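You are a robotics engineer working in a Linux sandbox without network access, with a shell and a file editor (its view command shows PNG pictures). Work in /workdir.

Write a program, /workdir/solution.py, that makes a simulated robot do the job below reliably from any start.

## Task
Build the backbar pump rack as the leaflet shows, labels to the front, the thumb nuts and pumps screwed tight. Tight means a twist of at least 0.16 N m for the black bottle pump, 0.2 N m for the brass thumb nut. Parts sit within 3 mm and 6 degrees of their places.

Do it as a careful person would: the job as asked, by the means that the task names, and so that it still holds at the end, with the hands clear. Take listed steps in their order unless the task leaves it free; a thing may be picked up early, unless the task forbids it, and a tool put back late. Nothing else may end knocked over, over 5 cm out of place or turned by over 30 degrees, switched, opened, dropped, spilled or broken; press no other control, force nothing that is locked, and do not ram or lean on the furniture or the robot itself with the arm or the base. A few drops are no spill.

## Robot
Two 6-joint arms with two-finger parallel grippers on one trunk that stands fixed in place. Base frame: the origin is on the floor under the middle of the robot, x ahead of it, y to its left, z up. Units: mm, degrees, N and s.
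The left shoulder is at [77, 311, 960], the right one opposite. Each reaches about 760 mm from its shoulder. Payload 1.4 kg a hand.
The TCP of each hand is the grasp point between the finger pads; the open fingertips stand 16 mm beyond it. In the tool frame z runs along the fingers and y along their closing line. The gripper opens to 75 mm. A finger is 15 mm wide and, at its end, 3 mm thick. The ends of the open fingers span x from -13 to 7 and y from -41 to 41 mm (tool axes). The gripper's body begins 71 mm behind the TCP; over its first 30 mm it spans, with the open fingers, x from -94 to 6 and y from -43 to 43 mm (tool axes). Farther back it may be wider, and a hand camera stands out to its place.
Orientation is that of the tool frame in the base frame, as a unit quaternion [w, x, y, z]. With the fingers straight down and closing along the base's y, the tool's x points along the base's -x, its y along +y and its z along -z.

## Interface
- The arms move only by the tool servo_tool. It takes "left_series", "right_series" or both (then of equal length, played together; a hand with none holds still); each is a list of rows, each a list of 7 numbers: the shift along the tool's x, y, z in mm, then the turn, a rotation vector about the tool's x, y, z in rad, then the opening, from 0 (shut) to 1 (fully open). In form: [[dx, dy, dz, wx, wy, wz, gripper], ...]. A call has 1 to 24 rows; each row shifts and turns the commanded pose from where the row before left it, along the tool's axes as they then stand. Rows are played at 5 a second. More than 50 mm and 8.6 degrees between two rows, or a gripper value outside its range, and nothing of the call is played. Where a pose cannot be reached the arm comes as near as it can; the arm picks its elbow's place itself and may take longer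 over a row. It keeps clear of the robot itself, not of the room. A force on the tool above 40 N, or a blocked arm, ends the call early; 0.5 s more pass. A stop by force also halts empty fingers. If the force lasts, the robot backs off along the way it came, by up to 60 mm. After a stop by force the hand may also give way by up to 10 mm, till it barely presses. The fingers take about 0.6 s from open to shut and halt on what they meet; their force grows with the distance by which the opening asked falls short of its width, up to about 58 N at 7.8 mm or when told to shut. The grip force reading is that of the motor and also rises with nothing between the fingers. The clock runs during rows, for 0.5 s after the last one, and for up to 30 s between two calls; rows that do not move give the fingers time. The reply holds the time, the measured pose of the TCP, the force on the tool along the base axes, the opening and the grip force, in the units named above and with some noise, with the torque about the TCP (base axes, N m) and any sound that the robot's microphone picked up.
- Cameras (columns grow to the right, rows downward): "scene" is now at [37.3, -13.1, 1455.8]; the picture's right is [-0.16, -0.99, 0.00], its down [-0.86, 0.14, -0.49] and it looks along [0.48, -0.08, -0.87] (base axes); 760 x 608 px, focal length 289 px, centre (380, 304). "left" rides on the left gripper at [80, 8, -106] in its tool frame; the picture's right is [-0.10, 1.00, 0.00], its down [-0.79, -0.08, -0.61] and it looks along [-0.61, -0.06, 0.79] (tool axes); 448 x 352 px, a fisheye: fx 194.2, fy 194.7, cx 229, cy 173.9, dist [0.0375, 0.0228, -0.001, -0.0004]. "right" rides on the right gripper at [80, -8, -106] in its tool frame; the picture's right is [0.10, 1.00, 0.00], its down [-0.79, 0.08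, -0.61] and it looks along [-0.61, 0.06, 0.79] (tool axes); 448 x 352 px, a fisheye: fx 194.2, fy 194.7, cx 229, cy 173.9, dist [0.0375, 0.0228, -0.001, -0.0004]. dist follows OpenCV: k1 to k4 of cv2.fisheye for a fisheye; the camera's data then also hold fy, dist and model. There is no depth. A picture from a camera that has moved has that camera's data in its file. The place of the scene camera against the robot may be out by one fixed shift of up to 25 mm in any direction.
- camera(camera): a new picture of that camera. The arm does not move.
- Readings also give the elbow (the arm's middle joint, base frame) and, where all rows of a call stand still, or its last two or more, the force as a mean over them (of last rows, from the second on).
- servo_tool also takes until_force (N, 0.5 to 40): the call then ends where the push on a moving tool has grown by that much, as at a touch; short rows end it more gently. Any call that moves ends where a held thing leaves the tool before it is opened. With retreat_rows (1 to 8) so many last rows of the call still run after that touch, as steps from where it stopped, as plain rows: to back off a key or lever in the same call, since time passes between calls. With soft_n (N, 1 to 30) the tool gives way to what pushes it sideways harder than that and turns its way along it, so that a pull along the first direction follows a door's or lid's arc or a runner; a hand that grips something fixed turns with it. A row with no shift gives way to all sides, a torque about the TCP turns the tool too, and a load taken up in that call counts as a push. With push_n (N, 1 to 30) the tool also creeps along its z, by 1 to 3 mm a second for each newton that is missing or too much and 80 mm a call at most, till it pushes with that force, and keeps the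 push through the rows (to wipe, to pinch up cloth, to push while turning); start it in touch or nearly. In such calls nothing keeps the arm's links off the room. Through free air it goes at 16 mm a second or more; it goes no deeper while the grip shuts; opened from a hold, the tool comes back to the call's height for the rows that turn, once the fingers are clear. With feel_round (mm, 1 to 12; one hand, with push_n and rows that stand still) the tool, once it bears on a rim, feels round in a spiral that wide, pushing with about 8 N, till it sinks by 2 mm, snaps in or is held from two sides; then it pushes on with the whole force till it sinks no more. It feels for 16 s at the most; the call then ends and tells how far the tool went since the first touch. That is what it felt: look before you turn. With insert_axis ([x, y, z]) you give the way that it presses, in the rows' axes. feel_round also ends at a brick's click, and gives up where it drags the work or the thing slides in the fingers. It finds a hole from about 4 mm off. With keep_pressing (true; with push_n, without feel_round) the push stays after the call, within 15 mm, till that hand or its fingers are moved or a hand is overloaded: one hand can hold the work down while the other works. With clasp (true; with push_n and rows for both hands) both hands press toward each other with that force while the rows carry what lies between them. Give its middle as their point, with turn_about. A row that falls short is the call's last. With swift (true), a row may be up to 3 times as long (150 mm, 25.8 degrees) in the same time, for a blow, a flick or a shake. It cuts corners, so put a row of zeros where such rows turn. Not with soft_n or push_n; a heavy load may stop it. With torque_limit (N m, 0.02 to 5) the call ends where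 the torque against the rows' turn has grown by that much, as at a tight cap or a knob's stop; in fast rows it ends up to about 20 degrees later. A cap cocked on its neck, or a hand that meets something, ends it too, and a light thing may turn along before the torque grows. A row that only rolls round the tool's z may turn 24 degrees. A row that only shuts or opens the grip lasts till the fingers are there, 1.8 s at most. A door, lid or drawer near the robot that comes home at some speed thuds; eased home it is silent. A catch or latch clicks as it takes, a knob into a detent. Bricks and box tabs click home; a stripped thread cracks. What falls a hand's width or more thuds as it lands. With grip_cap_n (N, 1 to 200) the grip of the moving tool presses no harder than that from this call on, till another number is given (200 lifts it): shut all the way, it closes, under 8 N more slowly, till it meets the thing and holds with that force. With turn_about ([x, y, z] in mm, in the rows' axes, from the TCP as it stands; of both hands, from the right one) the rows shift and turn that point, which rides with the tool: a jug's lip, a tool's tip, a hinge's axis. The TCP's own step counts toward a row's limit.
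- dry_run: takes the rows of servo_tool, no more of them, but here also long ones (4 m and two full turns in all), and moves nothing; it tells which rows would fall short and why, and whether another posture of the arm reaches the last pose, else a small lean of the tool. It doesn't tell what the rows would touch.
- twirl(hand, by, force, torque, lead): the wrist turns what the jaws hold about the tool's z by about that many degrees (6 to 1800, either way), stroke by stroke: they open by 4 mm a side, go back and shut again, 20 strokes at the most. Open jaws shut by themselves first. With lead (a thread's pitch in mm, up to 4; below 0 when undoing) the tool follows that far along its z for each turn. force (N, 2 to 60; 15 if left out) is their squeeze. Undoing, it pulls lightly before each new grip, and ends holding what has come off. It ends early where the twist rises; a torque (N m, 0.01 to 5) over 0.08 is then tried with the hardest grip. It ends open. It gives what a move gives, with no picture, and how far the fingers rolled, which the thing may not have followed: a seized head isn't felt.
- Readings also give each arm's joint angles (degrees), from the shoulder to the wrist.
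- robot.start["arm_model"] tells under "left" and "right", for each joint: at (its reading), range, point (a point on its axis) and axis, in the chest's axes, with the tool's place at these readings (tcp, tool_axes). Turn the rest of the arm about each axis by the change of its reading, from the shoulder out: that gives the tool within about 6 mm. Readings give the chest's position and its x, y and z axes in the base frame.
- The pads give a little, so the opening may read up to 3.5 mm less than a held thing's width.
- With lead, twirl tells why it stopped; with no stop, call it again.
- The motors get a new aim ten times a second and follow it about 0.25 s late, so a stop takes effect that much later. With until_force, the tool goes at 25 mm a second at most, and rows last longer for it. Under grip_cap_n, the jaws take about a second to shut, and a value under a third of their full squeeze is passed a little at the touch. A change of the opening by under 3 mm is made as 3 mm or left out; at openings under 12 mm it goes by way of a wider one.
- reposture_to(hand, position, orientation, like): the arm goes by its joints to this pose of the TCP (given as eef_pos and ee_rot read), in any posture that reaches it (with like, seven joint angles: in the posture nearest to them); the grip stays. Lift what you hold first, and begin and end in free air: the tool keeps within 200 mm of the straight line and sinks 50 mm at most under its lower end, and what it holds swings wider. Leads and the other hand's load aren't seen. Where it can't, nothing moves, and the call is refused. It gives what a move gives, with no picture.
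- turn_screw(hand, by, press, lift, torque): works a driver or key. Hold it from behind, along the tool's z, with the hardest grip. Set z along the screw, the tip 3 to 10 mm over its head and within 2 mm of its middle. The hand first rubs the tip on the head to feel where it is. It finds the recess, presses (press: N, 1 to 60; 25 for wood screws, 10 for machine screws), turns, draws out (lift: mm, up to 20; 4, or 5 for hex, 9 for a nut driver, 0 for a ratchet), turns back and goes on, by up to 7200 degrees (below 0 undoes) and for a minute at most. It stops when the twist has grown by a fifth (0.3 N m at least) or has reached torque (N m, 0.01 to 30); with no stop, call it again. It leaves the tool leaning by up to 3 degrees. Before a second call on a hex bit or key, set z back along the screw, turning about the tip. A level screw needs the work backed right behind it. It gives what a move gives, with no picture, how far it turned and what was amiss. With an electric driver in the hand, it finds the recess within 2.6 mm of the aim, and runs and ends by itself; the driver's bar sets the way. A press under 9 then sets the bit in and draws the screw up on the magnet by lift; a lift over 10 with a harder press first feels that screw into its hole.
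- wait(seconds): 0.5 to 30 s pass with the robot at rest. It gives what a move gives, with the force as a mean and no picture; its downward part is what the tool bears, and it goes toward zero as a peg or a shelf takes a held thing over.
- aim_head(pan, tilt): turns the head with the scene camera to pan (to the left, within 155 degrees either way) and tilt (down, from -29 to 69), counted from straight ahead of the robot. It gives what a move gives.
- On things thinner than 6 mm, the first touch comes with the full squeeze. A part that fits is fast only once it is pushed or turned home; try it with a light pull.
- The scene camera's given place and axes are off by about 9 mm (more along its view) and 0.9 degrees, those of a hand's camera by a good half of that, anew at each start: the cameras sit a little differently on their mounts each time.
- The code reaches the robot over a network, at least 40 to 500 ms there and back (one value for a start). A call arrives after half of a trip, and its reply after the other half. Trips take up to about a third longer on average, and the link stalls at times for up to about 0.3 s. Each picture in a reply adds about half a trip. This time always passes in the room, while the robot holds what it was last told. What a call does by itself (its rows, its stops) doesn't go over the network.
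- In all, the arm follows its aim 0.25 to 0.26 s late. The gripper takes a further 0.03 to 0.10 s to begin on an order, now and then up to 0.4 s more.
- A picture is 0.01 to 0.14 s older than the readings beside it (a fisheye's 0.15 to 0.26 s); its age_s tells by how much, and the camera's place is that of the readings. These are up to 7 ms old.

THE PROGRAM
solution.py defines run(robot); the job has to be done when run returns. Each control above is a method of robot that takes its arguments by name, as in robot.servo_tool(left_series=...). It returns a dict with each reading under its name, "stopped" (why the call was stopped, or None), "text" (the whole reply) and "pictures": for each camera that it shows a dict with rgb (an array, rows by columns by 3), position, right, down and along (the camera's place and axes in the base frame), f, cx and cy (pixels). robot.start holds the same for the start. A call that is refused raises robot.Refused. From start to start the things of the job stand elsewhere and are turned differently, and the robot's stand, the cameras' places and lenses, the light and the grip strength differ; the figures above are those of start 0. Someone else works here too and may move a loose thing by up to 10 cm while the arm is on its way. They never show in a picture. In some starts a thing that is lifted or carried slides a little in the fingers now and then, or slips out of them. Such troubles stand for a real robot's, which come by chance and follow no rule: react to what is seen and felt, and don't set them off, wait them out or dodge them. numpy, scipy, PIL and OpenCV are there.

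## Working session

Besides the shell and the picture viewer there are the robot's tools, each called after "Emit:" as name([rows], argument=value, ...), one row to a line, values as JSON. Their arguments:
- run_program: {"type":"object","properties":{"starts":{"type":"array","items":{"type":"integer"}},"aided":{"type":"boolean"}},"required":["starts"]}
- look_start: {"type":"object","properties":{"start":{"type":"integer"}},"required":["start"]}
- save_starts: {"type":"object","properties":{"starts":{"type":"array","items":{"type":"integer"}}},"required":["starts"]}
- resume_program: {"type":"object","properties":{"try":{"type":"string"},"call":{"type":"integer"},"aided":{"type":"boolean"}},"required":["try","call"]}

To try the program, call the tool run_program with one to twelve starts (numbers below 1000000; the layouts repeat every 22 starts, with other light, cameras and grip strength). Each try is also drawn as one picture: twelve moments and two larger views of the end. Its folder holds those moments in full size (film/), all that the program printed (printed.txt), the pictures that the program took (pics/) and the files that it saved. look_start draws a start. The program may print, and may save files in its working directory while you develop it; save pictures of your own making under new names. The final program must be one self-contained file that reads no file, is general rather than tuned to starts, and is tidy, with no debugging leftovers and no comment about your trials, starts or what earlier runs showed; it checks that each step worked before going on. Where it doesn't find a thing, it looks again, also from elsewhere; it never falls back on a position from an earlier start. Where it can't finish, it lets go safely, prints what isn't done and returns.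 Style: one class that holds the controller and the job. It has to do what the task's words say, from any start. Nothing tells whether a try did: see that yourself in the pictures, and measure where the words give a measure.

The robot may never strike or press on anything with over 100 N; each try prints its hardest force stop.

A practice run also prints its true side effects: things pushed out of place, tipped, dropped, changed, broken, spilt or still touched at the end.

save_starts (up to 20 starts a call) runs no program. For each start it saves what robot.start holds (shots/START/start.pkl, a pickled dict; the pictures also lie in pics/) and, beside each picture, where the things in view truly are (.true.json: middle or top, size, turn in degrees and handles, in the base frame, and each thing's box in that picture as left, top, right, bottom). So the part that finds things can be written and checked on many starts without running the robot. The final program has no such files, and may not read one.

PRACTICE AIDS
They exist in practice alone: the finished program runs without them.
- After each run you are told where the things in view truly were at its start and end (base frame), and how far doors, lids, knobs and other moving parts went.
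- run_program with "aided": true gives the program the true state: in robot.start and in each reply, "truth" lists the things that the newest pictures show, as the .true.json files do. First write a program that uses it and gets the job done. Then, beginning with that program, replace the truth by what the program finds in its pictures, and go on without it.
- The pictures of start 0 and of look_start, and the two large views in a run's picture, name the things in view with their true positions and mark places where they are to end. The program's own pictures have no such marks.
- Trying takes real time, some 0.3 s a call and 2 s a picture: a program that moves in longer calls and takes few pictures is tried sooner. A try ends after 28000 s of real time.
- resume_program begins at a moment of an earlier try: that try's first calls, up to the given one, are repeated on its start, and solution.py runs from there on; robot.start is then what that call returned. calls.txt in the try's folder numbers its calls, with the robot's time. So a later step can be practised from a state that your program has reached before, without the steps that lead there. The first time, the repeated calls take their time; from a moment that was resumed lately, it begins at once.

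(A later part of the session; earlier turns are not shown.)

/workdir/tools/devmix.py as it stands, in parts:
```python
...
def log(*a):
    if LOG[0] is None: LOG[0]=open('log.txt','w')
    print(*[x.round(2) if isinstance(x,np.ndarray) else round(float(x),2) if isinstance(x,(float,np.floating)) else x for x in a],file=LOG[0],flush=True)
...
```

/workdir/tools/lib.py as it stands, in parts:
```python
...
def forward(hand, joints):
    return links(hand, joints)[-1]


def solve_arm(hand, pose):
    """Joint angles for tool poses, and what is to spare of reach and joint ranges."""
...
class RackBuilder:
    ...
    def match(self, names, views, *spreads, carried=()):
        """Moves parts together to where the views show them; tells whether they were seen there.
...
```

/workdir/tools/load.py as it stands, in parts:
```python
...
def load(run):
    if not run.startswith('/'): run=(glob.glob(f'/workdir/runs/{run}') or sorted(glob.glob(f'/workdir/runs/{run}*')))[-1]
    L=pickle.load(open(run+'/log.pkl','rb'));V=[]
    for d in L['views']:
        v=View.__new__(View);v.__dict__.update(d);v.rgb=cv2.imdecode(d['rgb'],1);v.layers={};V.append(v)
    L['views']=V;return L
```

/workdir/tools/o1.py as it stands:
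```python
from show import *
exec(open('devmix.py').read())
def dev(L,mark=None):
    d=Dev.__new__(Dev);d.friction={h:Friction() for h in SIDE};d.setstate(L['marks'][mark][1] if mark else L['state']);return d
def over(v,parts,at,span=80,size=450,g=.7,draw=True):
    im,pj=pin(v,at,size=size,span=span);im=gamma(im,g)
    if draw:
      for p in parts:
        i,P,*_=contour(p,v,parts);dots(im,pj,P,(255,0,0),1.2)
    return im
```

View /workdir/v/a.png

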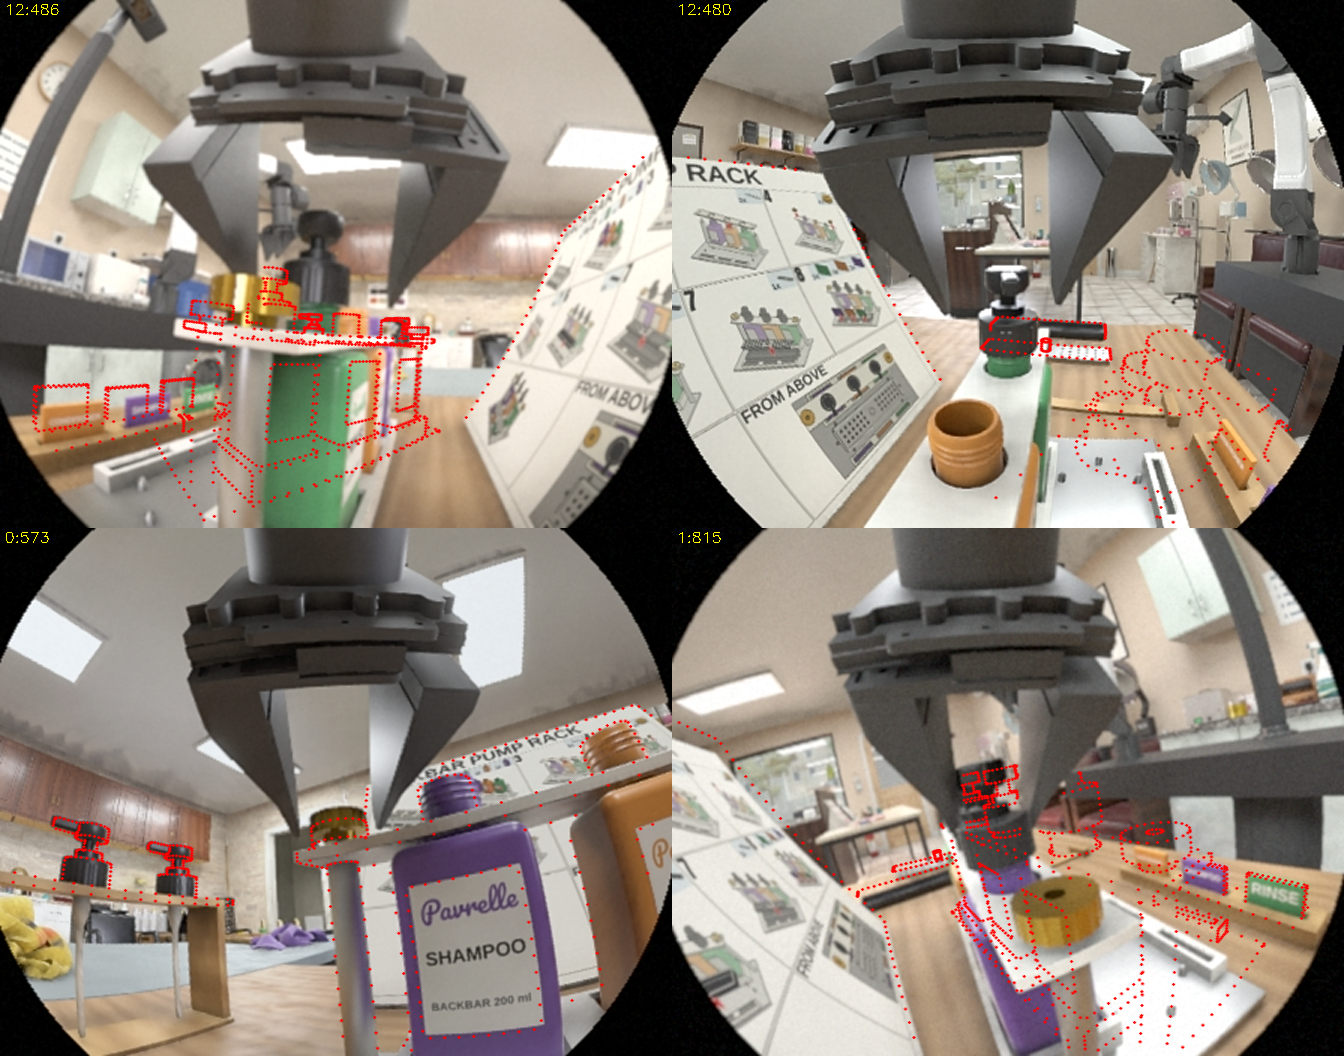

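```bash
cd /workdir/tools && cat > q4.py <<'EOF'
from o1 import *
import re
for s in (0,2,4,7,9,10,13,16,21):
    run=f'/workdir/runs/034_start{s}';L=pickle.load(open(run+'/log.pkl','rb'));C={c[0]:c for c in L['calls']}
    ns=[int(l.split()[0]) for l in open(run+'/log.txt') if 'TROUBLE something' in l]
    for n in ns[:3 if s in(10,16) else 1]:
        d=[x for x in L['drives'] if x[0]<=n][-1];h=d[1];r=C[d[0]][3]
        print(s,n,h,d[10],'rows',len(d[8]),'q',d[2].round(0),'plan',d[8][-1].round(0),'trail',d[3].round(1),'F',r[h+'_ft_force'],'spare',solve_arm(h,forward(h,d[8][-1]))[1].round(1))
EOF
python3 q4.py; cd ..; sh() { awk -v a=$2 -v b=$3 '/^[0-9]+ [0-9]+ /{n=$1} n>=a && n<=b' runs/034_start$1/log.txt | cut -c1-${4:-150}; }; sh 21 508 519 | grep -v match; sh 0 695 705 | grep -v match
```

```text
0 704 right nut 2 rows 25 q [ 14.  65.  26.  66.  84. -12.] plan [ 13.  70.  14.  74.  83. -15.] trail [ -0.3   4.  -10.1   4.8  -0.9  -0.1] F [5.7, 0.6, -0.5] spare 0.0
2 850 left None rows 5 q [ 29.  26. 116. -17. 117.   9.] plan [ 31.  26. 116. -22. 116.  14.] trail [ 1.1 -0.9 -0.6 -4.1 -0.3  2.6] F [-3.7, 4.4, 0.6] spare 70.6
4 973 right None rows 8 q [ 55.  32.  62.  64. 129.  53.] plan [ 54.  35.  59.  64. 129.  56.] trail [-2.1  3.2 -4.2  2.2 -1.2  0.4] F [-3.5, -8.2, -4.3] spare 23.8
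7 1103 left None rows 10 q [ 42.  33.  60.  61. 132.  54.] plan [ 41.  35.  58.  64. 129.  56.] trail [-0.5  2.7 -3.8  1.4  0.3  0.8] F [-5.2, 6.5, -3.0] spare 38.7
9 838 right nut 1 rows 16 q [  4.  29. 102.   7.  51. -30.] plan [  1.  28. 101.   6.  55. -29.] trail [-3.2 -0.4 -0.1 -2.6  3.5  0.3] F [-0.4, 9.7, -2.7] spare 106.1
10 606 left None rows 10 q [ 35.  56.  50.  49. 123.  47.] plan [ 35.  57.  48.  51. 122.  50.] trail [ 0.3  2.3 -3.6  2.8  0.8  0.8] F [-6.4, 6.8, -1.3] spare 23.4
10 1022 right None rows 11 q [ 12.  56.  46.  67.  48. -69.] plan [ 14.  58.  46.  63.  46. -70.] trail [ 0.7  2.5 -1.4 -5.1 -3.8 -1.9] F [-15.9, -4.4, 4.3] spare 20.0
10 1078 right None rows 9 q [ 12.  56.  48.  67.  47. -69.] plan [ 13.  58.  46.  63.  46. -71.] trail [ 0.8  2.8 -2.3 -5.5 -2.4 -2.6] F [-14.6, -4.8, 4.8] spare 20.6
13 565 left None rows 9 q [ -9.  23.  77.  53.  47. -38.] plan [ -8.  24.  75.  52.  48. -35.] trail [ 0.6  2.  -3.6  1.5 -0.2  0.5] F [-4.3, -0.7, -2.2] spare 72.2
16 767 left None rows 10 q [ 46.  33.  60.  62. 130.  51.] plan [ 46.  35.  59.  64. 129.  56.] trail [ 0.2  2.4 -3.6  1.3  0.5  0.4] F [-4.7, 5.7, -3.4] spare 39.0
16 1038 right nut 2 rows 6 q [ 25.  60.  29.  75.  69. -42.] plan [ 25.  61.  33.  74.  68. -39.] trail [-0.8 -1.1  3.8 -1.5 -0.4  0.6] F [-6.2, -2.9, -3.2] spare 7.6
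21 518 right nut 2 rows 6 q [  6.  69.  18.  81.  69. -25.] plan [  6.  67.  22.  82.  70. -28.] trail [ 0.4 -4.   4.1 -0.5 -0.   0.2] F [-2.5, 0.6, -0.8] spare 1.4
508 1047   settle 8 9.64 [ -2.2   -0.23   0.    -1.67 -15.07  -3.01] [0.   0.   0.   0.47 0.   0.  ]
510 1052 touched 7 [-1.7  0. ] 2.87 [ 8.49 -6.34  2.06] [ 0.31  0.06  2.29 -1.1  -0.07  0.25] 
511 1053   settle 0 8.87 [-10.7    0.23   0.    -1.8  -13.4   -3.03] [ 0.    0.    0.    2.29 -0.4   0.  ]
512 1055   settle 1 8.93 [ -6.22  -0.15   0.    -1.95 -14.61  -3.08] [0.   0.   0.   1.28 0.   0.49]
513 1057   settle 2 11.92 [ -9.45  -0.97   0.    -2.17 -14.14  -2.56] [0.   0.   0.   2.07 0.   0.  ]
514 1059   settle 3 10.55 [ -8.66  -0.92   0.    -2.16 -14.39  -2.52] [0.   0.   0.   1.89 0.   0.  ]
515 1061   settle 4 4.94 [ -3.09  -0.48   0.    -2.13 -15.42  -2.48] [ 0.   -1.1   1.22  0.    0.   -0.26]
516 1063   settle 5 8.08 [ -5.65  -0.55   0.    -2.1  -14.81  -2.72] [0.   0.   0.   1.23 0.   0.  ]
518 1066 TROUBLE something holds the right arm up
MARK trouble nut 1 0 call 518
519 1067 TROUBLE the right arm can't reach that far
MARK trouble nut 1 1 call 519
696 1277   settle 0 14.11 [ 6.13 -1.54  0.   -0.33 -1.77 -0.48] [ 0.    0.    0.   -1.76  0.   -0.8 ]
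697 1279   settle 1 15.93 [ 0.52 -0.23  0.    0.12 -0.61 -1.07] [ 0.  0.  0. -0.  0.  0.]
697 1279   settle 0 15.93 [ -7.5    0.98 -15.93   0.48   1.84  -1.07] [0.   2.45 0.   0.   0.33 1.22]
698 1281   settle 1 0.64 [-0.48  0.01 -0.64  0.06 -0.13  0.09] [0. 0. 0. 0. 0. 0.]
698 1281 neared 0.65
699 1282 closed 24.8 45.8
701 1284 in hand nut 2 0.71 30.64 [ 0.04 -0.29  1.77  0.01  0.54 -0.  ] [0.39 0.25 0.31 0.58 1.14 0.6 ] 24.8
704 1291 TROUBLE something holds the right arm up
MARK trouble nut 1 0 call 704
705 1292 TROUBLE the right arm can't reach that far
MARK trouble nut 1 1 call 705
```

```bash
cd /workdir; sh() { awk -v a=$2 -v b=$3 '/^[0-9]+ [0-9]+ /{n=$1} n>=a && n<=b' runs/034_start$1/log.txt | cut -c1-${4:-150}; }; for s in 0 7 9 10 13 16 21; do echo "## $s"; grep -E "plan nut|in hand nut|touched|entered|twisted|pulled|TROUBLE|DONE nut|ERR nut" runs/034_start$s/log.txt | awk '/plan nut/{p=1} /plan pump/{p=0} p' > /tmp/n$s.txt; grep -E "plan nut|entered" /tmp/n$s.txt | cut -c1-100; done; grep -v -E "twisted|pulled" /tmp/n21.txt | awk '/plan nut 2/{p=1} p' | cut -c1-130 | head -24
```

```text
## 0
478 794 plan nut 1 left [ 4.26  7.86 32.63 37.84] -105.0 45.0 25.5
551 922 entered 5 [-0.85  0.63 -2.77]
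685 1238 plan nut 2 right [-5.49  7.66  2.29  8.32] -30.0 25.0 25.5
## 7
468 754 plan nut 1 left [ 3.33  7.88 26.11 26.11] -60.0 40.0 25.5
496 802 entered 0 [ 0.77  0.02 -2.94]
564 995 plan nut 2 right [ 6.21  8.16 52.8  57.64] 0.01 30.0 25.5
592 1056 plan nut 2 right [ 6.05  8.66 62.15 66.99] 45.16 50.0 25.5
643 1145 plan nut 2 right [ 6.65  9.28 60.45 65.25] 45.16 50.0 25.5
718 1274 entered 6 [-3.28 -0.42 -4.56]
1042 2104 entered 3 [ 0.54 -0.27 -3.11]
1324 2620 entered 1 [-0.42 -0.8  -3.09]
## 9
501 864 plan nut 1 right [ 7.51  8.89 65.49 70.65] -52.51 30.0 25.5
546 975 plan nut 1 right [ 7.59  8.89 66.73 70.91] -0.03 30.0 25.5
604 1098 plan nut 1 right [ 5.22  8.7  54.24 61.25] 37.49 50.0 25.5
634 1153 entered 0 [-1.28 -1.05 -3.29]
821 1483 plan nut 1 right [ 6.97 10.   74.45 75.52] 59.96 55.0 25.5
## 10
556 1019 plan nut 1 right [ 4.95  7.6  42.37 47.63] -60.0 45.0 25.5
583 1075 entered 0 [-1.52 -0.06 -2.44]
707 1395 plan nut 2 right [ 5.12  7.62 53.57 58.67] -30.0 25.0 25.5
764 1504 entered 5 [-2.92 -1.22 -1.67]
844 1741 entered 0 [ 1.36  0.48 -3.21]
1005 2056 entered 0 [ 0.12  0.93 -3.47]
## 13
543 874 plan nut 2 left [ 1.87  7.97 19.56 19.56] -75.0 50.0 25.5
605 985 plan nut 1 left [ 2.32  7.74 22.67 22.67] -104.99 45.0 25.5
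647 1058 entered 2 [-2.55  0.1  -4.32]
702 1224 plan nut 2 right [ 6.91  8.11 79.76 86.24] -52.5 40.0 25.5
730 1273 entered 0 [-2.58 -1.32 -1.7 ]
824 1520 entered 0 [-1.28  2.04 -4.17]
## 16
449 742 plan nut 2 left [ 2.48  7.65 26.27 26.27] -120.01 45.0 25.5
808 1362 plan nut 1 left [ 1.77  8.24 20.06 20.06] -134.99 45.0 25.5
838 1417 entered 1 [-0.42 -1.76 -3.31]
991 1779 plan nut 2 right [ 7.47  9.05 68.12 74.83] 89.95 35.0 25.5
## 21
250 486 plan nut 1 right [ 6.37  8.63 42.58 47.92] -30.0 45.0 25.5
315 604 entered 5 [-2.22 -0.78 -1.83]
390 827 plan nut 2 right [ 6.62  7.83 84.91 84.91] 37.5 35.0 25.5
390 827 plan nut 2 right [ 6.62  7.83 84.91 84.91] 37.5 35.0 25.5
408 864 in hand nut 2 0.53 26.73 [ 0.18 -0.18 -5.24  0.02  0.21 -0.  ] [0.4  0.27 0.25 0.57 1.22 0.6 ] 24.6
410 869 in hand nut 2 0.58 29.09 [ 0.18 -0.17 -5.29  0.01  0.31 -0.  ] [0.4  0.27 0.26 0.57 1.24 0.6 ] 24.6
   ERR nut 2 [ 1.9  1.4 -0.3] tilt 0 0.3 az 36 rack [523.0, -85.0, 801.0] -90.0
415 877 in hand nut 2 0.53 26.39 [ 0.17 -0.17 -5.23  0.01  0.29 -0.  ] [0.4  0.27 0.25 0.57 1.24 0.6 ] 24.6
   ERR nut 2 [ 2.   2.  -0.3] tilt 1 1.0 az 40 rack [523.0, -85.0, 801.0] -90.0
421 889 touched 0 [-0.4  0. ] 0.46 [-1.44 -0.78 -3.13] [ 0.24  0.3   0.65 -0.46  0.04  0.17] 
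428 902 in hand nut 2 0.48 23.64 [ 0.08 -0.19 -5.33 -0.    1.87 -0.01] [0.4  0.28 0.27 0.58 1.38 0.6 ] 24.3
   ERR nut 2 [ 1.7  0.4 -0.8] tilt 2 2.7 az 37 rack [522.0, -85.0, 801.0] -91.0
431 907 touched 1 [-0.4  0. ] 0.46 [ 1.99 -1.76  0.25] [ 0.25  0.48  0.96 -0.53 -0.06  0.22] 
434 911 in hand nut 2 0.48 23.53 [ 0.09 -0.23 -5.46 -0.02  1.71 -0.01] [0.4  0.29 0.28 0.59 1.41 0.6 ] 24.0
   ERR nut 2 [ 0.8  1.  -0.5] tilt 1 3.2 az 36 rack [522.0, -85.0, 801.0] -91.0
435 913 touched 2 [-1.7  0. ] 0.55 [-0.94 -0.43 -2.24] [0.15 0.47 0.39 0.09 0.07 0.23] 
442 925 in hand nut 2 0.39 19.72 [ 0.06 -0.14 -6.42 -0.05  1.11 -0.01] [0.4  0.29 0.31 0.58 1.79 0.6 ] 23.7
442 925 in hand nut 2 0.54 28.24 [ 2.87 -0.62 -5.07  0.35  4.77 -0.36] [1.45 0.31 0.77 1.5  1.64 1.98] 23.7
   ERR nut 2 [ 3.2  2.8 -1.7] tilt 2 3.1 az 37 rack [521.0, -86.0, 801.0] -91.0
451 943 touched 3 [0.9 0. ] 0.83 [ 2.46 -1.17  0.93] [ 0.27  0.76  0.54 -0.35 -0.12  0.21] 
454 946 in hand nut 2 0.6 31.92 [ 0.07 -0.05  0.08  0.06  0.19 -0.01] [0.39 0.23 0.29 0.58 1.3  0.6 ] 23.7
   ERR nut 2 [ 2.6  3.3 -1.5] tilt 1 3.4 az 39 rack [521.0, -86.0, 801.0] -91.0
464 966 touched 4 [-0.4  1. ] 1.23 [ 3.02 -1.28  0.96] [ 0.38  0.7   0.6  -0.25 -0.03  0.35] 
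469 974 in hand nut 2 0.61 32.37 [ 0.08 -0.16  0.11  0.04  0.17 -0.02] [0.39 0.22 0.31 0.58 1.32 0.6 ] 23.7
   ERR nut 2 [ 2.4  2.4 -0.7] tilt 4 6.0 az 34 rack [521.0, -86.0, 801.0] -91.0
475 986 touched 5 [-0.4 -1. ] 1.06 [ 1.78 -2.78  0.86] [ 0.22  0.62  0.79 -0.75 -0.09  0.22] 
481 995 in hand nut 2 0.66 34.82 [ 0.08 -0.14  0.21  0.07  0.06 -0.01] [0.38 0.22 0.31 0.57 1.21 0.6 ] 23.7
```

```bash
cd /workdir; cat > tools/q5.py <<'EOF'
import re,sys,numpy as np
run=sys.argv[1] if len(sys.argv)>1 else '034'
import glob
rows={}
for d in sorted(glob.glob(f'/workdir/runs/{run}_start*'),key=lambda d:int(d.split('start')[1])):
    s=d.split('start')[1];st=None
    for l in open(d+'/log.txt'):
        m=re.match(r'(\d+) \d+ plan (.*) (left|right) \[.*\] (\S+) (\S+) ',l)
        if m: st=dict(n=m[1],name=m[2],hand=m[3],az=float(m[4]),tilt=float(m[5]),M=[])
        if not st: continue
        m=re.match(r'\d+ \d+ match .*? \d \[(.*?)\] \S+ \[(.*?)\]',l)
        if m: st['M'].append(np.array(m[2].split(),float)[:3])
        m=re.match(r'\d+ \d+ closed (\S+)',l)
        if m: st['gap']=m[1]
        m=re.match(r'\d+ \d+ in hand .*? (\d\.\d+) \S+ \[(.*?)\]',l)
        if m:
            k=[w for w in st['name'].split() if w in('bottle','nut','pump','keeper','pan','grate','tag')][0]
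            o=np.array(m[2].split(),float)
            rows.setdefault(k,[]).append(f"{s}:{st['n']}{st['hand'][0]} a{st['az']:.0f} t{st['tilt']:.0f} g{st['gap']} s{m[1]} z{o[2]:.1f} p{o[4]:.1f} sumz{sum(x[2] for x in st['M']):.1f}");st=None
for k,v in rows.items():
    print('##',k)
    for i in range(0,len(v),3): print(' | '.join(x.ljust(52) for x in v[i:i+3]))
EOF
python3 tools/q5.py
```

```text
## bottle
0:43l a13 t55 g22.9 s0.63 z0.7 p0.5 sumz0.7          | 0:71l a-21 t60 g22.7 s0.56 z3.2 p2.7 sumz0.7         | 0:340l a-46 t55 g22.7 s0.53 z1.1 p0.6 sumz0.2       
0:388l a-5 t65 g22.5 s0.62 z2.3 p0.6 sumz-0.4        | 0:415r a75 t50 g22.5 s0.68 z2.8 p0.8 sumz1.7         | 1:43l a18 t40 g23.1 s0.44 z2.4 p0.4 sumz-0.2        
1:75l a-26 t40 g22.5 s0.6 z0.5 p0.7 sumz-0.1         | 1:103l a58 t45 g22.5 s0.51 z1.0 p-0.6 sumz0.6        | 2:43l a-32 t65 g22.9 s0.76 z0.8 p0.5 sumz-0.3       
2:74l a4 t45 g22.6 s0.68 z1.3 p0.4 sumz0.4           | 2:116l a-15 t50 g22.9 s0.57 z1.6 p0.7 sumz0.1        | 4:43l a-40 t40 g22.3 s0.66 z1.8 p1.0 sumz0.5        
4:78l a6 t40 g22.9 s0.58 z2.7 p1.3 sumz0.2           | 4:120l a24 t45 g22.3 s0.65 z2.3 p1.6 sumz1.0         | 7:43l a55 t45 g23.0 s0.68 z0.9 p0.9 sumz1.4         
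7:73l a-16 t60 g22.4 s0.55 z4.0 p2.2 sumz-0.0        | 7:377l a-31 t75 g23.0 s0.67 z4.8 p1.0 sumz-0.4       | 7:405l a-53 t55 g22.4 s0.7 z1.6 p0.8 sumz1.7        
9:43l a-23 t50 g22.9 s0.73 z1.6 p1.4 sumz-0.2        | 9:80l a62 t50 g23.2 s0.5 z1.1 p0.5 sumz0.1           | 9:174l a-80 t60 g22.9 s0.49 z1.1 p1.9 sumz-0.7      
9:412r a35 t45 g23.2 s0.37 z1.8 p4.7 sumz0.9         | 9:441r a72 t45 g22.3 s0.57 z0.8 p1.6 sumz-0.0        | 10:43l a-27 t65 g22.6 s0.72 z3.7 p1.1 sumz0.8       
10:359l a-41 t75 g22.9 s0.56 z2.5 p0.9 sumz0.6       | 10:402l a-41 t50 g22.4 s0.62 z0.2 p0.6 sumz0.9       | 10:485r a68 t50 g22.9 s0.62 z2.2 p1.2 sumz0.2       
12:43l a-15 t50 g23.0 s0.55 z0.6 p-0.5 sumz-0.3      | 12:76l a91 t35 g22.5 s0.57 z2.4 p-0.2 sumz0.5        | 12:108l a19 t40 g22.3 s0.73 z2.7 p0.6 sumz1.2       
13:43l a35 t50 g22.3 s0.62 z0.8 p-0.3 sumz-0.4       | 13:289l a35 t40 g22.3 s0.62 z1.2 p0.3 sumz0.3        | 13:412l a7 t70 g22.9 s0.72 z0.0 p0.2 sumz-0.6       
13:439l a60 t50 g22.6 s0.62 z0.4 p-0.1 sumz0.9       | 16:43l a50 t45 g22.1 s0.61 z0.8 p0.6 sumz-0.2        | 16:76l a-32 t40 g22.9 s0.37 z0.0 p-0.4 sumz-0.7     
16:105l a-68 t40 g22.4 s0.59 z1.7 p-0.3 sumz1.2      | 16:368l a-23 t35 g22.9 s0.74 z0.5 p0.2 sumz1.2       | 18:43r a69 t45 g22.7 s0.45 z3.1 p-2.1 sumz0.6       
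18:73r a45 t50 g22.8 s0.61 z1.1 p-0.8 sumz-0.8       | 18:105r a103 t40 g22.3 s0.75 z1.4 p0.6 sumz0.5       | 21:43l a65 t45 g22.8 s0.54 z0.2 p-1.0 sumz0.0       
21:73r a70 t50 g22.8 s0.68 z2.7 p0.9 sumz0.1         | 21:154r a54 t45 g22.5 s0.31 z1.8 p-1.9 sumz0.1       | 21:187r a29 t60 g22.5 s0.56 z3.7 p2.6 sumz-0.4      
## keeper
0:445r a8 t50 g38.9 s0.78 z0.2 p0.1 sumz1.1          | 1:141r a-2 t25 g38.9 s0.83 z0.0 p0.0 sumz0.5         | 2:146r a7 t46 g39.0 s0.78 z1.3 p0.3 sumz0.4         
4:147l a0 t40 g38.9 s0.83 z1.7 p0.3 sumz0.2          | 7:438l a-13 t46 g38.9 s0.82 z0.0 p0.1 sumz1.4        | 9:472r a-5 t25 g39.1 s0.84 z1.4 p0.3 sumz1.5        
10:521r a7 t25 g39.0 s0.83 z0.7 p0.1 sumz0.4         | 12:182r a-7 t50 g38.9 s0.71 z1.7 p0.1 sumz1.6        | 13:496r a10 t46 g39.0 s0.83 z0.7 p0.1 sumz0.8       
16:400r a-1 t50 g39.0 s0.73 z2.0 p0.3 sumz1.4        | 18:138r a1 t30 g38.8 s0.89 z1.7 p0.2 sumz0.2         | 21:217r a7 t41 g39.0 s0.73 z1.2 p0.1 sumz-0.0       
## nut
0:478l a-105 t45 g24.6 s0.42 z0.1 p-0.6 sumz0.6      | 0:685r a-30 t25 g24.8 s0.71 z1.8 p0.5 sumz1.3        | 1:172r a37 t45 g23.7 s0.58 z2.4 p1.2 sumz1.3        
1:269r a67 t30 g24.7 s0.62 z0.9 p-0.1 sumz1.4        | 2:180l a-105 t50 g23.9 s0.64 z-0.3 p-2.5 sumz1.4     | 2:261r a-22 t20 g24.7 s0.66 z0.6 p0.6 sumz2.2       
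4:198l a-105 t45 g23.8 s0.43 z1.4 p-0.3 sumz0.7      | 4:297r a-45 t40 g23.8 s0.52 z0.4 p0.9 sumz1.1        | 7:468l a-60 t40 g23.6 s0.55 z0.7 p-0.1 sumz0.9      
7:564r a0 t30 g24.1 s0.87 z1.5 p0.4 sumz1.4          | 7:643r a45 t50 g24.8 s0.36 z-0.3 p-2.1 sumz-0.5      | 9:546r a-0 t30 g23.6 s0.7 z-3.4 p-1.6 sumz2.7       
9:604r a37 t50 g23.6 s0.59 z-0.1 p-3.7 sumz2.0       | 9:821r a60 t55 g24.5 s0.55 z2.4 p-0.0 sumz-0.9       | 10:556r a-60 t45 g24.7 s0.44 z0.5 p0.3 sumz1.2      
10:707r a-30 t25 g24.7 s0.75 z1.7 p0.2 sumz1.5       | 12:218l a-142 t45 g24.8 s0.6 z1.2 p0.5 sumz-0.4      | 12:328r a-60 t35 g23.9 s0.54 z1.0 p0.5 sumz2.2      
13:605l a-105 t45 g23.8 s0.45 z-1.5 p0.0 sumz1.0     | 13:702r a-52 t40 g23.8 s0.46 z0.6 p0.2 sumz0.8       | 16:449l a-120 t45 g25.0 s0.38 z0.7 p0.4 sumz1.2     
16:808l a-135 t45 g24.7 s0.36 z-0.1 p-1.7 sumz0.7    | 16:991r a90 t35 g24.2 s0.6 z1.1 p-0.8 sumz0.8        | 21:250r a-30 t45 g24.0 s0.45 z0.4 p-0.0 sumz-0.2    
21:390r a38 t35 g24.6 s0.53 z-5.2 p0.2 sumz1.0      
## pump
1:437l a-22 t50 g30.6 s0.63 z0.6 p-0.8 sumz0.3       | 1:545l a22 t45 g30.6 s0.59 z2.2 p-0.7 sumz0.9        | 1:733l a0 t35 g30.9 s0.6 z2.2 p1.1 sumz-0.1         
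2:417l a8 t55 g30.7 s0.63 z2.4 p-0.9 sumz0.7         | 2:635l a-7 t45 g30.4 s0.54 z0.5 p-1.0 sumz-0.3       | 2:728l a0 t45 g30.9 s0.53 z0.5 p0.5 sumz0.1         
4:398l a-7 t50 g30.7 s0.57 z0.7 p-1.9 sumz0.6        | 4:550l a0 t50 g31.0 s0.57 z1.0 p-1.9 sumz0.1         | 4:753l a8 t45 g30.7 s0.55 z3.0 p-1.1 sumz-0.4       
7:997l a0 t60 g30.9 s0.59 z1.5 p0.4 sumz1.3          | 7:1289l a0 t50 g30.9 s0.54 z1.4 p-0.6 sumz1.1        | 10:819r a104 t70 g30.4 s0.52 z4.1 p0.5 sumz-0.8     
10:971l a8 t60 g30.7 s0.65 z0.2 p-0.9 sumz0.2        | 12:448l a-1 t45 g31.1 s0.49 z2.2 p-0.2 sumz0.6       | 12:812l a-0 t35 g31.0 s0.63 z0.7 p-0.1 sumz1.3      
13:789l a-16 t60 g30.6 s0.71 z1.8 p0.6 sumz0.6       | 13:1043l a0 t50 g31.0 s0.59 z1.4 p-1.3 sumz0.2      
## pan
2:1076r a16 t45 g2.1 s0.63 z0.7 p-1.1 sumz0.6        | 2:1164r a17 t50 g2.1 s0.58 z1.7 p-0.3 sumz0.6        | 4:1146r a1 t50 g2.0 s0.74 z0.4 p-0.0 sumz-0.1       
```

```bash
cd /workdir; cat > tools/q6.py <<'EOF'
import re,sys,numpy as np,glob
run,kind=sys.argv[1:3]
A=lambda s:np.array(s.replace(',',' ').split(),float)
f=lambda a:' '.join('%.1f'%x for x in a)
for d in sorted(glob.glob(f'/workdir/runs/{run}_start*'),key=lambda d:int(d.split('start')[1])):
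    s=d.split('start')[1];on=False;out='';E=[];k=0
    def flush():
        global out,E
        if out: print(out,' ERR',f(np.mean(E,0)) if E else '')
        out='';E=[]
    for l in open(d+'/log.txt'):
        m=re.match(r'(\d+) \d+ plan (.*) (left|right) \[.*\] (\S+) (\S+) ',l)
        if m:
            flush();on=kind in m[2];k=0
            if on: out=f"{s}:{m[1]}{m[3][0]} t{float(m[5]):.0f}"
        if not on: continue
        m=re.match(r'\s+ERR .*?\[(.*?)\] tilt (\S+) (\S+) az (\S+)',l)
        if m and k<3:
            e=A(m[1]);a=np.radians(float(m[4]));E.append([e[0]*np.cos(a)+e[1]*np.sin(a),-e[0]*np.sin(a)+e[1]*np.cos(a),e[2]])
        m=re.match(r'\d+ \d+ touched (\d+) \[(.*?)\] (\S+) \[(.*?)\]',l)
        if m:
            k+=1
            if k<=7: out+=f" |{f(A(m[4]))}"
        if k>7:
            m=re.match(r'\d+ \d+ entered (\d+) \[(.*?)\]',l)
            if m: out+=f' ..IN{m[1]}({f(A(m[2]))})'
            continue
        m=re.match(r'\d+ \d+ pulled (\S+)',l)
        if m: out+=f' p{float(m[1]):.1f}'
        m=re.match(r'\d+ \d+ twisted \[(.*?)\]',l)
        if m: t=A(m[1]);out+=f' t({np.hypot(*t[:2]):.1f},{t[2]:.1f})'
        m=re.match(r'\d+ \d+ entered \d+ \[(.*?)\]',l)
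        if m: out+=f' IN({f(A(m[1]))})'
    flush()
EOF
python3 tools/q6.py 034 nut | grep '|'; echo; python3 tools/q6.py 034 pump | grep '|'
```

```text
0:478l t45 |-1.3 1.0 -2.7 t(0.3,-2.8) p7.5 |-0.8 0.3 -1.1 t(0.8,-2.5) p11.5 |-1.4 0.0 -3.0 t(1.5,-2.1) p11.2 |0.8 -0.1 -0.4 |0.1 0.7 -0.8 t(2.1,-2.1) p10.5 |-0.8 -0.2 -3.8 t(1.3,-0.9) p1.9 IN(-0.8 0.6 -2.8)  ERR 1.1 0.4 1.2
1:172r t45 |-1.6 0.4 -0.6 |-2.1 1.1 -2.8 t(0.7,0.2) p0.7 IN(-4.0 -0.0 -1.9)  ERR 2.5 -1.3 -0.3
1:269r t30 |-0.8 0.0 1.4 |0.2 -0.2 1.2 |-2.2 0.8 -1.5 t(0.5,-0.3) p0.3 IN(-6.0 -0.1 -1.6)  ERR 3.5 -2.2 -1.4
2:180l t50 |-0.8 0.2 -4.4 t(0.5,-0.7) p1.8 IN(-0.9 0.1 -3.2)  ERR 0.5 0.5 -0.1
2:261r t20 |-8.6 2.8 0.2 |-4.7 1.4 -0.4 |-4.9 0.9 -1.2 t(1.5,0.8) p4.5 |-0.2 -0.6 -1.1 t(0.4,0.1) p1.7 IN(0.2 -0.6 0.8)  ERR 1.9 0.1 -0.3
4:198l t45 |-0.4 -0.2 -5.3 t(0.5,-0.8) p2.1 IN(-1.9 -0.3 -4.0)  ERR 0.4 0.8 2.0
4:297r t40 |-0.7 0.0 -0.3 |-0.8 -0.8 -2.8 t(0.5,-0.3) p0.5 IN(-2.2 -1.4 -2.6)  ERR 0.8 1.1 0.4
7:468l t40 |-0.1 -0.2 -3.4 t(0.7,-0.4) p0.9 IN(0.8 0.0 -2.9)  ERR -0.1 0.2 -0.7
7:643r t50 |-1.5 0.2 -2.4 t(0.4,-1.7) p4.3 |-0.6 0.3 -1.1 |-1.6 -0.1 -2.2 t(2.2,0.8) p10.3 |0.8 0.2 -1.4 t(0.6,-0.0) p10.6 |-0.7 1.0 -1.5 t(1.5,0.2) p12.6 |-0.8 -0.6 -2.1 t(1.5,0.3) p12.9 |-1.9 0.5 -3.2 t(1.1,-2.6) p1.2 IN(-3.3 -0.4 -4.6)  ERR 2.0 0.4 2.1
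9:604r t50 |-1.0 -0.5 -3.6 t(0.5,-0.7) p1.1 IN(-1.3 -1.1 -3.3)  ERR 1.2 -0.1 0.1
10:556r t45 |-1.2 0.2 -3.1 t(0.8,0.1) p0.5 IN(-1.5 -0.1 -2.4)  ERR 1.6 0.2 0.1
10:707r t25 |-0.5 -0.1 0.5 |-0.3 -0.7 -0.1 |-3.2 0.3 0.2 |1.7 0.2 1.2 |-0.8 1.3 0.4 |-1.5 -0.6 -0.9 t(1.3,-1.5) p0.7 IN(-2.9 -1.2 -1.7)  ERR 2.2 0.5 -0.8
12:218l t45 |-1.0 0.4 -2.8 t(1.0,-0.2) p0.5 IN(-1.1 0.4 -2.5)  ERR 0.4 0.1 -0.8
12:328r t35 |-0.8 0.7 0.9 |-1.0 0.7 0.8 |-1.9 0.1 0.5 |0.5 1.0 1.0 |-0.3 1.2 1.0 |-1.2 -0.1 -1.2 t(0.5,-0.9) p1.3 IN(-1.8 -0.7 -0.8)  ERR 2.1 0.4 -1.4
13:605l t45 |-1.0 0.6 -1.2 t(2.1,0.1) p9.6 |-0.2 0.0 -1.2 t(1.1,0.4) p11.5 |-2.5 0.4 -1.8 t(1.6,-2.7) p0.2 IN(-2.5 0.1 -4.3)  ERR 2.9 0.8 1.5
13:702r t40 |-0.4 -0.0 -2.7 t(0.4,-0.2) p1.2 IN(-2.6 -1.3 -1.7)  ERR 1.5 0.9 -0.1
16:449l t45 |0.9 -0.1 -1.6 t(3.5,0.5) p10.6 |-0.3 -0.2 -0.8 |-2.3 0.2 -1.2 t(2.6,0.1) p10.7 |1.3 -0.2 -2.2 t(3.0,0.9) p9.8 |-0.2 0.9 -1.5 t(1.8,0.6) p9.5 |-0.5 -0.9 -1.1 t(2.1,0.5) p10.7 |0.2 -0.1 -0.6 t(2.0,-0.2) p10.1  ERR 3.0 1.1 1.6
16:808l t45 |-0.6 -0.1 0.1 |-1.0 -1.2 -3.5 t(0.2,-0.2) p0.4 IN(-0.4 -1.8 -3.3)  ERR 1.0 1.4 -0.1
21:250r t45 |-0.1 -0.0 0.7 |0.8 -0.8 -0.4 |-2.2 0.3 -0.5 |1.4 -0.2 0.6 |-0.2 1.2 0.3 |-1.8 -0.4 -0.9 t(0.5,-2.4) p1.4 IN(-2.2 -0.8 -1.8)  ERR 2.3 0.1 -0.5
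21:390r t35 |-1.4 -0.8 -3.1 t(0.1,-1.2) p2.4 |2.0 -1.8 0.2 |-0.9 -0.4 -2.2 t(0.3,-0.9) p2.5 |2.5 -1.2 0.9 |3.0 -1.3 1.0 |1.8 -2.8 0.9 |6.6 -5.0 0.4  ERR 2.0 -0.0 -0.5

1:437l t50 |-1.9 -0.3 -4.1 t(1.9,-1.5) p1.8 IN(-1.9 0.5 -3.8)  ERR 0.0 0.5 0.3
1:545l t45 |-1.0 -0.4 -4.0 t(1.8,-0.9) p2.4 |-1.1 -0.5 -5.0 t(2.9,-0.2) p2.6 |-1.5 -0.2 -5.5 t(2.2,-0.6) p2.7 |-0.7 -1.4 -5.3 t(1.9,-0.7) p2.7 |-1.6 -0.8 -4.7 t(1.9,-0.8) p2.1 IN(-0.4 -0.3 -3.4)  ERR 1.0 0.1 0.1
1:733l t35 |-0.7 -0.3 -4.3 t(0.7,-1.6) p3.2 |-1.1 0.6 -3.3 t(2.6,-1.3) p2.4 |-4.0 1.0 -4.4 t(1.1,-1.7) p2.1 IN(-3.9 -2.1 -4.0)  ERR 0.4 -0.3 -0.0
2:417l t55 |-0.9 -0.1 -4.9 t(0.5,-1.4) p2.5 |-3.6 0.2 -4.2 t(0.9,-1.1) p1.7 IN(-2.4 -2.9 -3.6)  ERR 1.1 0.4 0.0
2:635l t45 |-1.0 0.3 -4.8 t(0.7,-0.8) p1.7 IN(-0.5 -0.5 -3.8)  ERR 0.4 0.3 0.2
2:728l t45 |-1.0 0.2 -4.2 t(0.8,-0.8) p2.7 |-3.4 0.8 -3.8 t(0.4,-0.9) p0.7 IN(-4.0 -1.9 -4.0)  ERR 0.9 0.4 -0.2
4:398l t50 |-1.4 0.5 -4.3 t(1.5,-0.8) p2.3 |-2.8 1.4 -4.8 t(0.9,-0.9) p1.6 IN(-2.5 -0.9 -4.1)  ERR 1.8 0.2 0.4
4:550l t50 |-1.0 0.3 -3.9 t(2.4,-0.8) p2.6 |-1.1 2.0 -4.3 t(1.2,-0.8) p1.3 IN(-2.5 2.4 -3.8)  ERR 0.0 0.2 0.4
4:753l t45 |-0.7 0.2 -3.6 t(2.6,-0.9) p2.5 |-4.7 1.3 -4.3 t(2.4,-1.0) p1.1 IN(-3.1 -4.2 -4.2)  ERR 1.9 0.7 0.0
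7:997l t60 |-0.6 0.7 -0.5 |-0.2 0.1 -0.8 |-1.6 0.1 -0.5 |0.7 0.9 -1.9 t(1.9,-2.1) p0.9 IN(0.5 -0.3 -3.1)  ERR -1.4 0.0 0.8
7:1289l t50 |0.4 -0.1 0.2 |-0.4 -0.7 -1.1 t(0.6,-3.0) p1.0 IN(-0.4 -0.8 -3.1)  ERR 0.9 -0.2 0.4
10:819r t70 |-0.1 -1.5 -5.2 t(1.7,-0.1) p2.1 IN(1.4 0.5 -3.2)  ERR 3.5 -0.9 0.7
10:971l t60 |-0.8 0.1 -5.3 t(1.9,-0.1) p2.0 IN(0.1 0.9 -3.5)  ERR 0.2 1.2 0.1
12:448l t45 |-1.2 0.9 -5.2 t(2.7,0.1) p0.9 IN(-3.6 2.0 -4.2)  ERR 1.1 -1.3 0.4
12:812l t35 |-0.4 2.1 0.7 |0.2 2.6 2.0 |-0.8 -0.3 2.1 |0.2 1.3 1.9 |-0.3 2.0 0.8 |-0.2 0.5 1.8 |0.1 0.1 2.2  ERR 8.8 -1.0 -0.8
13:789l t60 |-0.6 0.2 -5.4 t(2.0,-0.5) p1.6 IN(-1.3 2.0 -4.2)  ERR 1.2 -0.7 0.3
```

```bash
cd /workdir; python3 - <<'EOF'
import re
s=open('tools/q6.py').read()
s=s.replace("        m=re.match(r'\\d+ \\d+ pulled","        m=re.match(r'\\d+ \\d+ lowered \\[(.*?)\\]',l)\n        if m: out=re.sub(r' L[-.\\d]+$','',out)+f' L{A(m[1])[2]:.1f}'\n        m=re.match(r'\\d+ \\d+ pulled")
s=s.replace("if k<=7:","if k<=K:").replace("if k>7:","if k>K:").replace("run,kind=sys.argv[1:3]","run,kind=sys.argv[1:3];K=int(sys.argv[3]) if len(sys.argv)>3 else 7")
open('tools/q6.py','w').write(s)
EOF
python3 tools/q6.py 034 bottle 4 | grep '|'; python3 tools/q6.py 034 keeper 4 | grep '|'
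```

```text
0:43l t55 |-1.1 -0.1 -1.8 L1.4 IN(-1.1 0.4 -19.9)  ERR 0.7 0.5 -1.4
0:71l t60 |1.4 -0.2 -0.0 |-0.8 0.4 1.0 |-1.5 -0.0 0.4 |2.8 0.2 -1.5 L4.5  ERR -0.2 0.3 -0.8
0:340l t55 |-0.4 -0.1 -2.1 L3.1 |-1.0 -0.0 -2.9 L2.5 IN(0.6 0.1 -18.9)  ERR 1.2 1.3 -1.1
0:415r t50 |-1.6 0.2 -2.0 L1.7 IN(-0.7 2.0 -19.6)  ERR 0.7 -0.6 -0.6
1:43l t40 |-2.1 -0.4 -2.1 L0.9 IN(-0.8 -0.6 -20.4)  ERR 0.5 1.0 -0.7
1:75l t40 |-0.5 0.3 -2.9 L0.9 IN(1.5 0.7 -20.4)  ERR -0.1 0.4 0.7
1:103l t45 |-1.5 -0.6 -1.1 |-1.1 -0.4 -3.6 L0.9 IN(0.1 -0.1 -20.4)  ERR 1.6 0.7 -0.5
2:43l t65 |-0.8 1.9 -2.0 L0.0 IN(-0.7 2.8 -21.3)  ERR 2.2 -4.2 0.3
2:74l t45 |-1.3 -0.5 -0.1 |-0.3 -0.0 -1.2 L1.2 IN(2.0 0.7 -20.1)  ERR 0.1 1.3 0.1
2:116l t50 |-1.1 0.4 -2.0 L0.7 IN(-0.2 -0.5 -20.6)  ERR -0.4 -0.1 0.1
4:43l t40 |-0.9 0.2 -0.8 |0.1 -0.4 -2.2 L1.2 IN(1.4 -0.6 -20.1)  ERR 0.2 0.4 -0.2
4:78l t40 |-1.9 -0.4 -0.7 |-1.2 -0.0 -0.7 |-2.5 -0.1 -2.0 L0.9 IN(0.7 0.3 -20.4)  ERR 0.6 0.6 -0.2
4:120l t45 |-1.8 -1.0 -1.4 L0.9 IN(-0.1 0.2 -20.4)  ERR 0.1 0.4 -0.5
7:43l t45 |-0.8 0.4 -3.7 L2.1 IN(-0.8 0.8 -19.2)  ERR 1.6 0.5 -0.9
7:73l t60 |0.5 -0.7 -1.4 L18.7 |-1.0 -1.3 -0.6 |-1.2 -1.5 0.4 |2.0 -0.4 -1.6 L18.9  ERR 0.1 -0.0 -0.7
7:377l t75 |-0.6 0.3 -3.9 L1.7 IN(1.9 -0.6 -19.6)  ERR 0.6 0.1 -0.7
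7:405l t55 |0.7 -0.5 -3.5 L2.4 IN(1.9 -1.2 -18.9)  ERR -0.5 0.3 -0.1
9:43l t50 |0.2 0.2 0.1 |0.1 0.8 -1.8 L2.8 IN(0.5 0.9 -18.5)  ERR 0.8 0.5 -1.2
9:80l t50 |0.2 -0.2 -0.4 |0.5 -0.1 -0.4 |-1.8 -0.1 0.8 L0.8  ERR 0.0 1.6 -0.3
9:174l t60 |0.1 0.2 0.3 |1.3 -0.2 0.9 |-2.1 -0.8 2.8 |1.2 0.6 -0.8 L1.7 IN(2.0 -0.1 -19.6)  ERR -1.0 0.3 -0.8
9:412r t45 |0.4 -0.3 -2.8 L0.9 IN(1.7 -0.6 -20.4)  ERR 0.4 -0.6 0.8
9:441r t45 |-0.2 -0.9 -1.4 L1.2 IN(3.0 -0.1 -20.1)  ERR -1.4 0.6 0.1
10:43l t65 |-0.7 -0.2 -1.0 |-0.1 0.1 -1.6 L20.1 |-2.2 -1.5 -1.1 L20.8 |1.4 0.4 -1.1 L19.5  ERR 1.1 0.1 -0.5
10:359l t75 |0.3 0.3 -1.1 |0.8 0.2 -0.3 |-1.2 -1.8 4.0 |1.1 1.7 -2.6 L2.1 IN(1.5 1.4 -19.2)  ERR -0.9 -0.5 -1.0
10:402l t50 |-0.5 -1.5 -0.1 |2.9 -0.9 2.6 |-0.8 -0.6 0.5 |0.8 -2.0 1.7 ..IN4(-0.2 -1.1 -20.3)  ERR 1.8 1.1 0.1
10:485r t50 |-1.2 -0.3 -2.8 L1.1 IN(1.4 0.4 -20.2)  ERR 0.3 -0.2 0.5
12:43l t50 |-1.4 0.2 -2.9 L1.6 IN(1.5 0.7 -19.7)  ERR 0.2 0.1 -1.0
12:76l t35 |-0.0 1.1 -3.2 L2.3 IN(1.5 0.7 -19.0)  ERR -0.5 -0.3 -0.8
12:108l t40 |-2.1 -0.9 -3.5 L2.9 |0.7 0.3 0.2 |-1.7 0.3 -0.2 |1.7 0.1 0.2 ..IN5(-0.1 -0.6 -19.9)  ERR 0.8 0.3 -1.8
13:43l t50 |-0.7 -0.6 -0.8 |-0.8 -0.2 -0.8 |-0.5 0.1 -3.2 L3.3 |0.9 0.4 0.7  ERR 1.0 1.8 -1.6
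13:289l t40 |-1.3 -0.5 -1.2 |-1.7 -1.2 -0.7 |-2.4 -0.5 -1.2 L18.3 |0.4 -0.3 -1.4 L19.5 ..IN7(-0.3 -1.1 -19.4)  ERR 1.2 1.2 -0.4
13:412l t70 |0.6 -0.6 -1.5 L2.2 IN(1.9 -1.4 -19.1)  ERR -0.3 -0.2 -0.9
13:439l t50 |-0.2 -0.1 0.5 |-0.5 0.1 1.6 |-1.0 0.5 -0.2 |1.2 0.4 -3.2 L0.8 IN(2.0 0.9 -20.5)  ERR -1.7 1.5 0.0
16:43l t45 |-1.8 -0.3 -4.8 L2.3 IN(-0.3 -0.0 -19.0)  ERR 1.3 1.4 -1.1
16:76l t40 |1.0 -0.3 -1.9 L2.4 IN(2.2 0.4 -18.9)  ERR 0.2 0.3 -0.6
16:105l t40 |-0.2 0.7 -2.0 L2.9 |0.6 0.3 -0.8 |-2.5 -0.4 1.6 |0.5 1.0 -1.5 L18.2  ERR -0.1 0.4 -0.5
16:368l t35 |0.1 0.1 -2.1 L1.2 IN(1.4 0.6 -20.1)  ERR 0.4 -0.1 0.6
18:43r t45 |-0.4 -0.2 -3.0 L1.9 IN(1.2 -0.3 -19.4)  ERR 1.9 -0.7 -0.0
18:73r t50 |0.7 -0.0 -1.8 L1.7 IN(2.6 -0.6 -19.6)  ERR 0.1 -0.2 -0.6
18:105r t40 |0.6 -0.8 -2.0 L1.1 IN(1.9 -0.6 -20.2)  ERR 0.4 0.2 -0.4
21:43l t45 |-0.2 0.0 -2.1 L1.6 IN(0.9 0.3 -19.7)  ERR 0.7 0.5 -0.1
21:73r t50 |2.2 0.8 -1.1 |2.7 1.0 -1.4 L1.8 IN(3.6 0.1 -19.5)  ERR -0.7 -0.2 -0.5
21:154r t45 |-0.9 0.4 -2.6 L1.4 IN(0.9 0.1 -19.9)  ERR 1.2 -0.9 -0.6
21:187r t60 |0.1 0.0 -1.8 L1.2 IN(2.3 -0.8 -20.1)  ERR 1.6 -0.9 -0.3
0:445r t50 |-0.8 0.0 -3.6 L-0.0 IN(-0.7 -0.7 -13.8)  ERR 0.4 0.0 -0.9
1:141r t25 |-0.8 0.9 -2.8 L0.3 IN(0.5 0.9 -13.6)  ERR -0.1 -1.3 -0.3
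2:146r t46 |-0.8 0.3 -4.4 L0.7 IN(0.2 -0.5 -13.2)  ERR -0.1 -0.1 -0.6
4:147l t40 |1.1 2.8 8.7 |3.5 1.9 5.6 |0.2 -1.2 -6.8 L1.1 IN(1.1 -0.4 -12.8)  ERR 0.4 0.4 -0.1
7:438l t46 |-1.1 -1.7 -4.7 L-0.2 IN(-0.1 -1.3 -14.2)  ERR -0.1 1.2 -1.1
9:472r t25 |-0.4 0.6 -3.0 L0.3 IN(-0.2 -0.2 -13.5)  ERR 0.9 -0.5 -0.7
10:521r t25 |-0.6 0.3 -5.9 L-0.3 IN(0.2 -0.3 -14.2)  ERR -0.0 -0.1 0.3
12:182r t50 |-1.0 1.4 -3.8 L1.2 IN(-0.1 0.2 -12.7)  ERR 0.9 -0.3 -1.6
13:496r t46 |2.4 -6.8 9.3 |-0.5 0.5 -5.2 L0.7 IN(0.1 -0.2 -13.2)  ERR -0.4 -0.3 -0.5
16:400r t50 |-1.2 -0.1 -0.4 |1.7 -1.9 6.3 |-2.2 -0.2 -6.8 L0.8 IN(-1.0 -1.4 -13.1)  ERR 1.9 0.4 -0.7
18:138r t30 |-0.9 0.9 -2.6 L1.2 IN(-1.0 0.0 -12.7)  ERR 1.6 -0.2 -0.9
21:217r t41 |-0.8 0.7 -4.8 L1.2 IN(-0.2 -0.3 -12.7)  ERR 1.1 -0.7 -0.5
```

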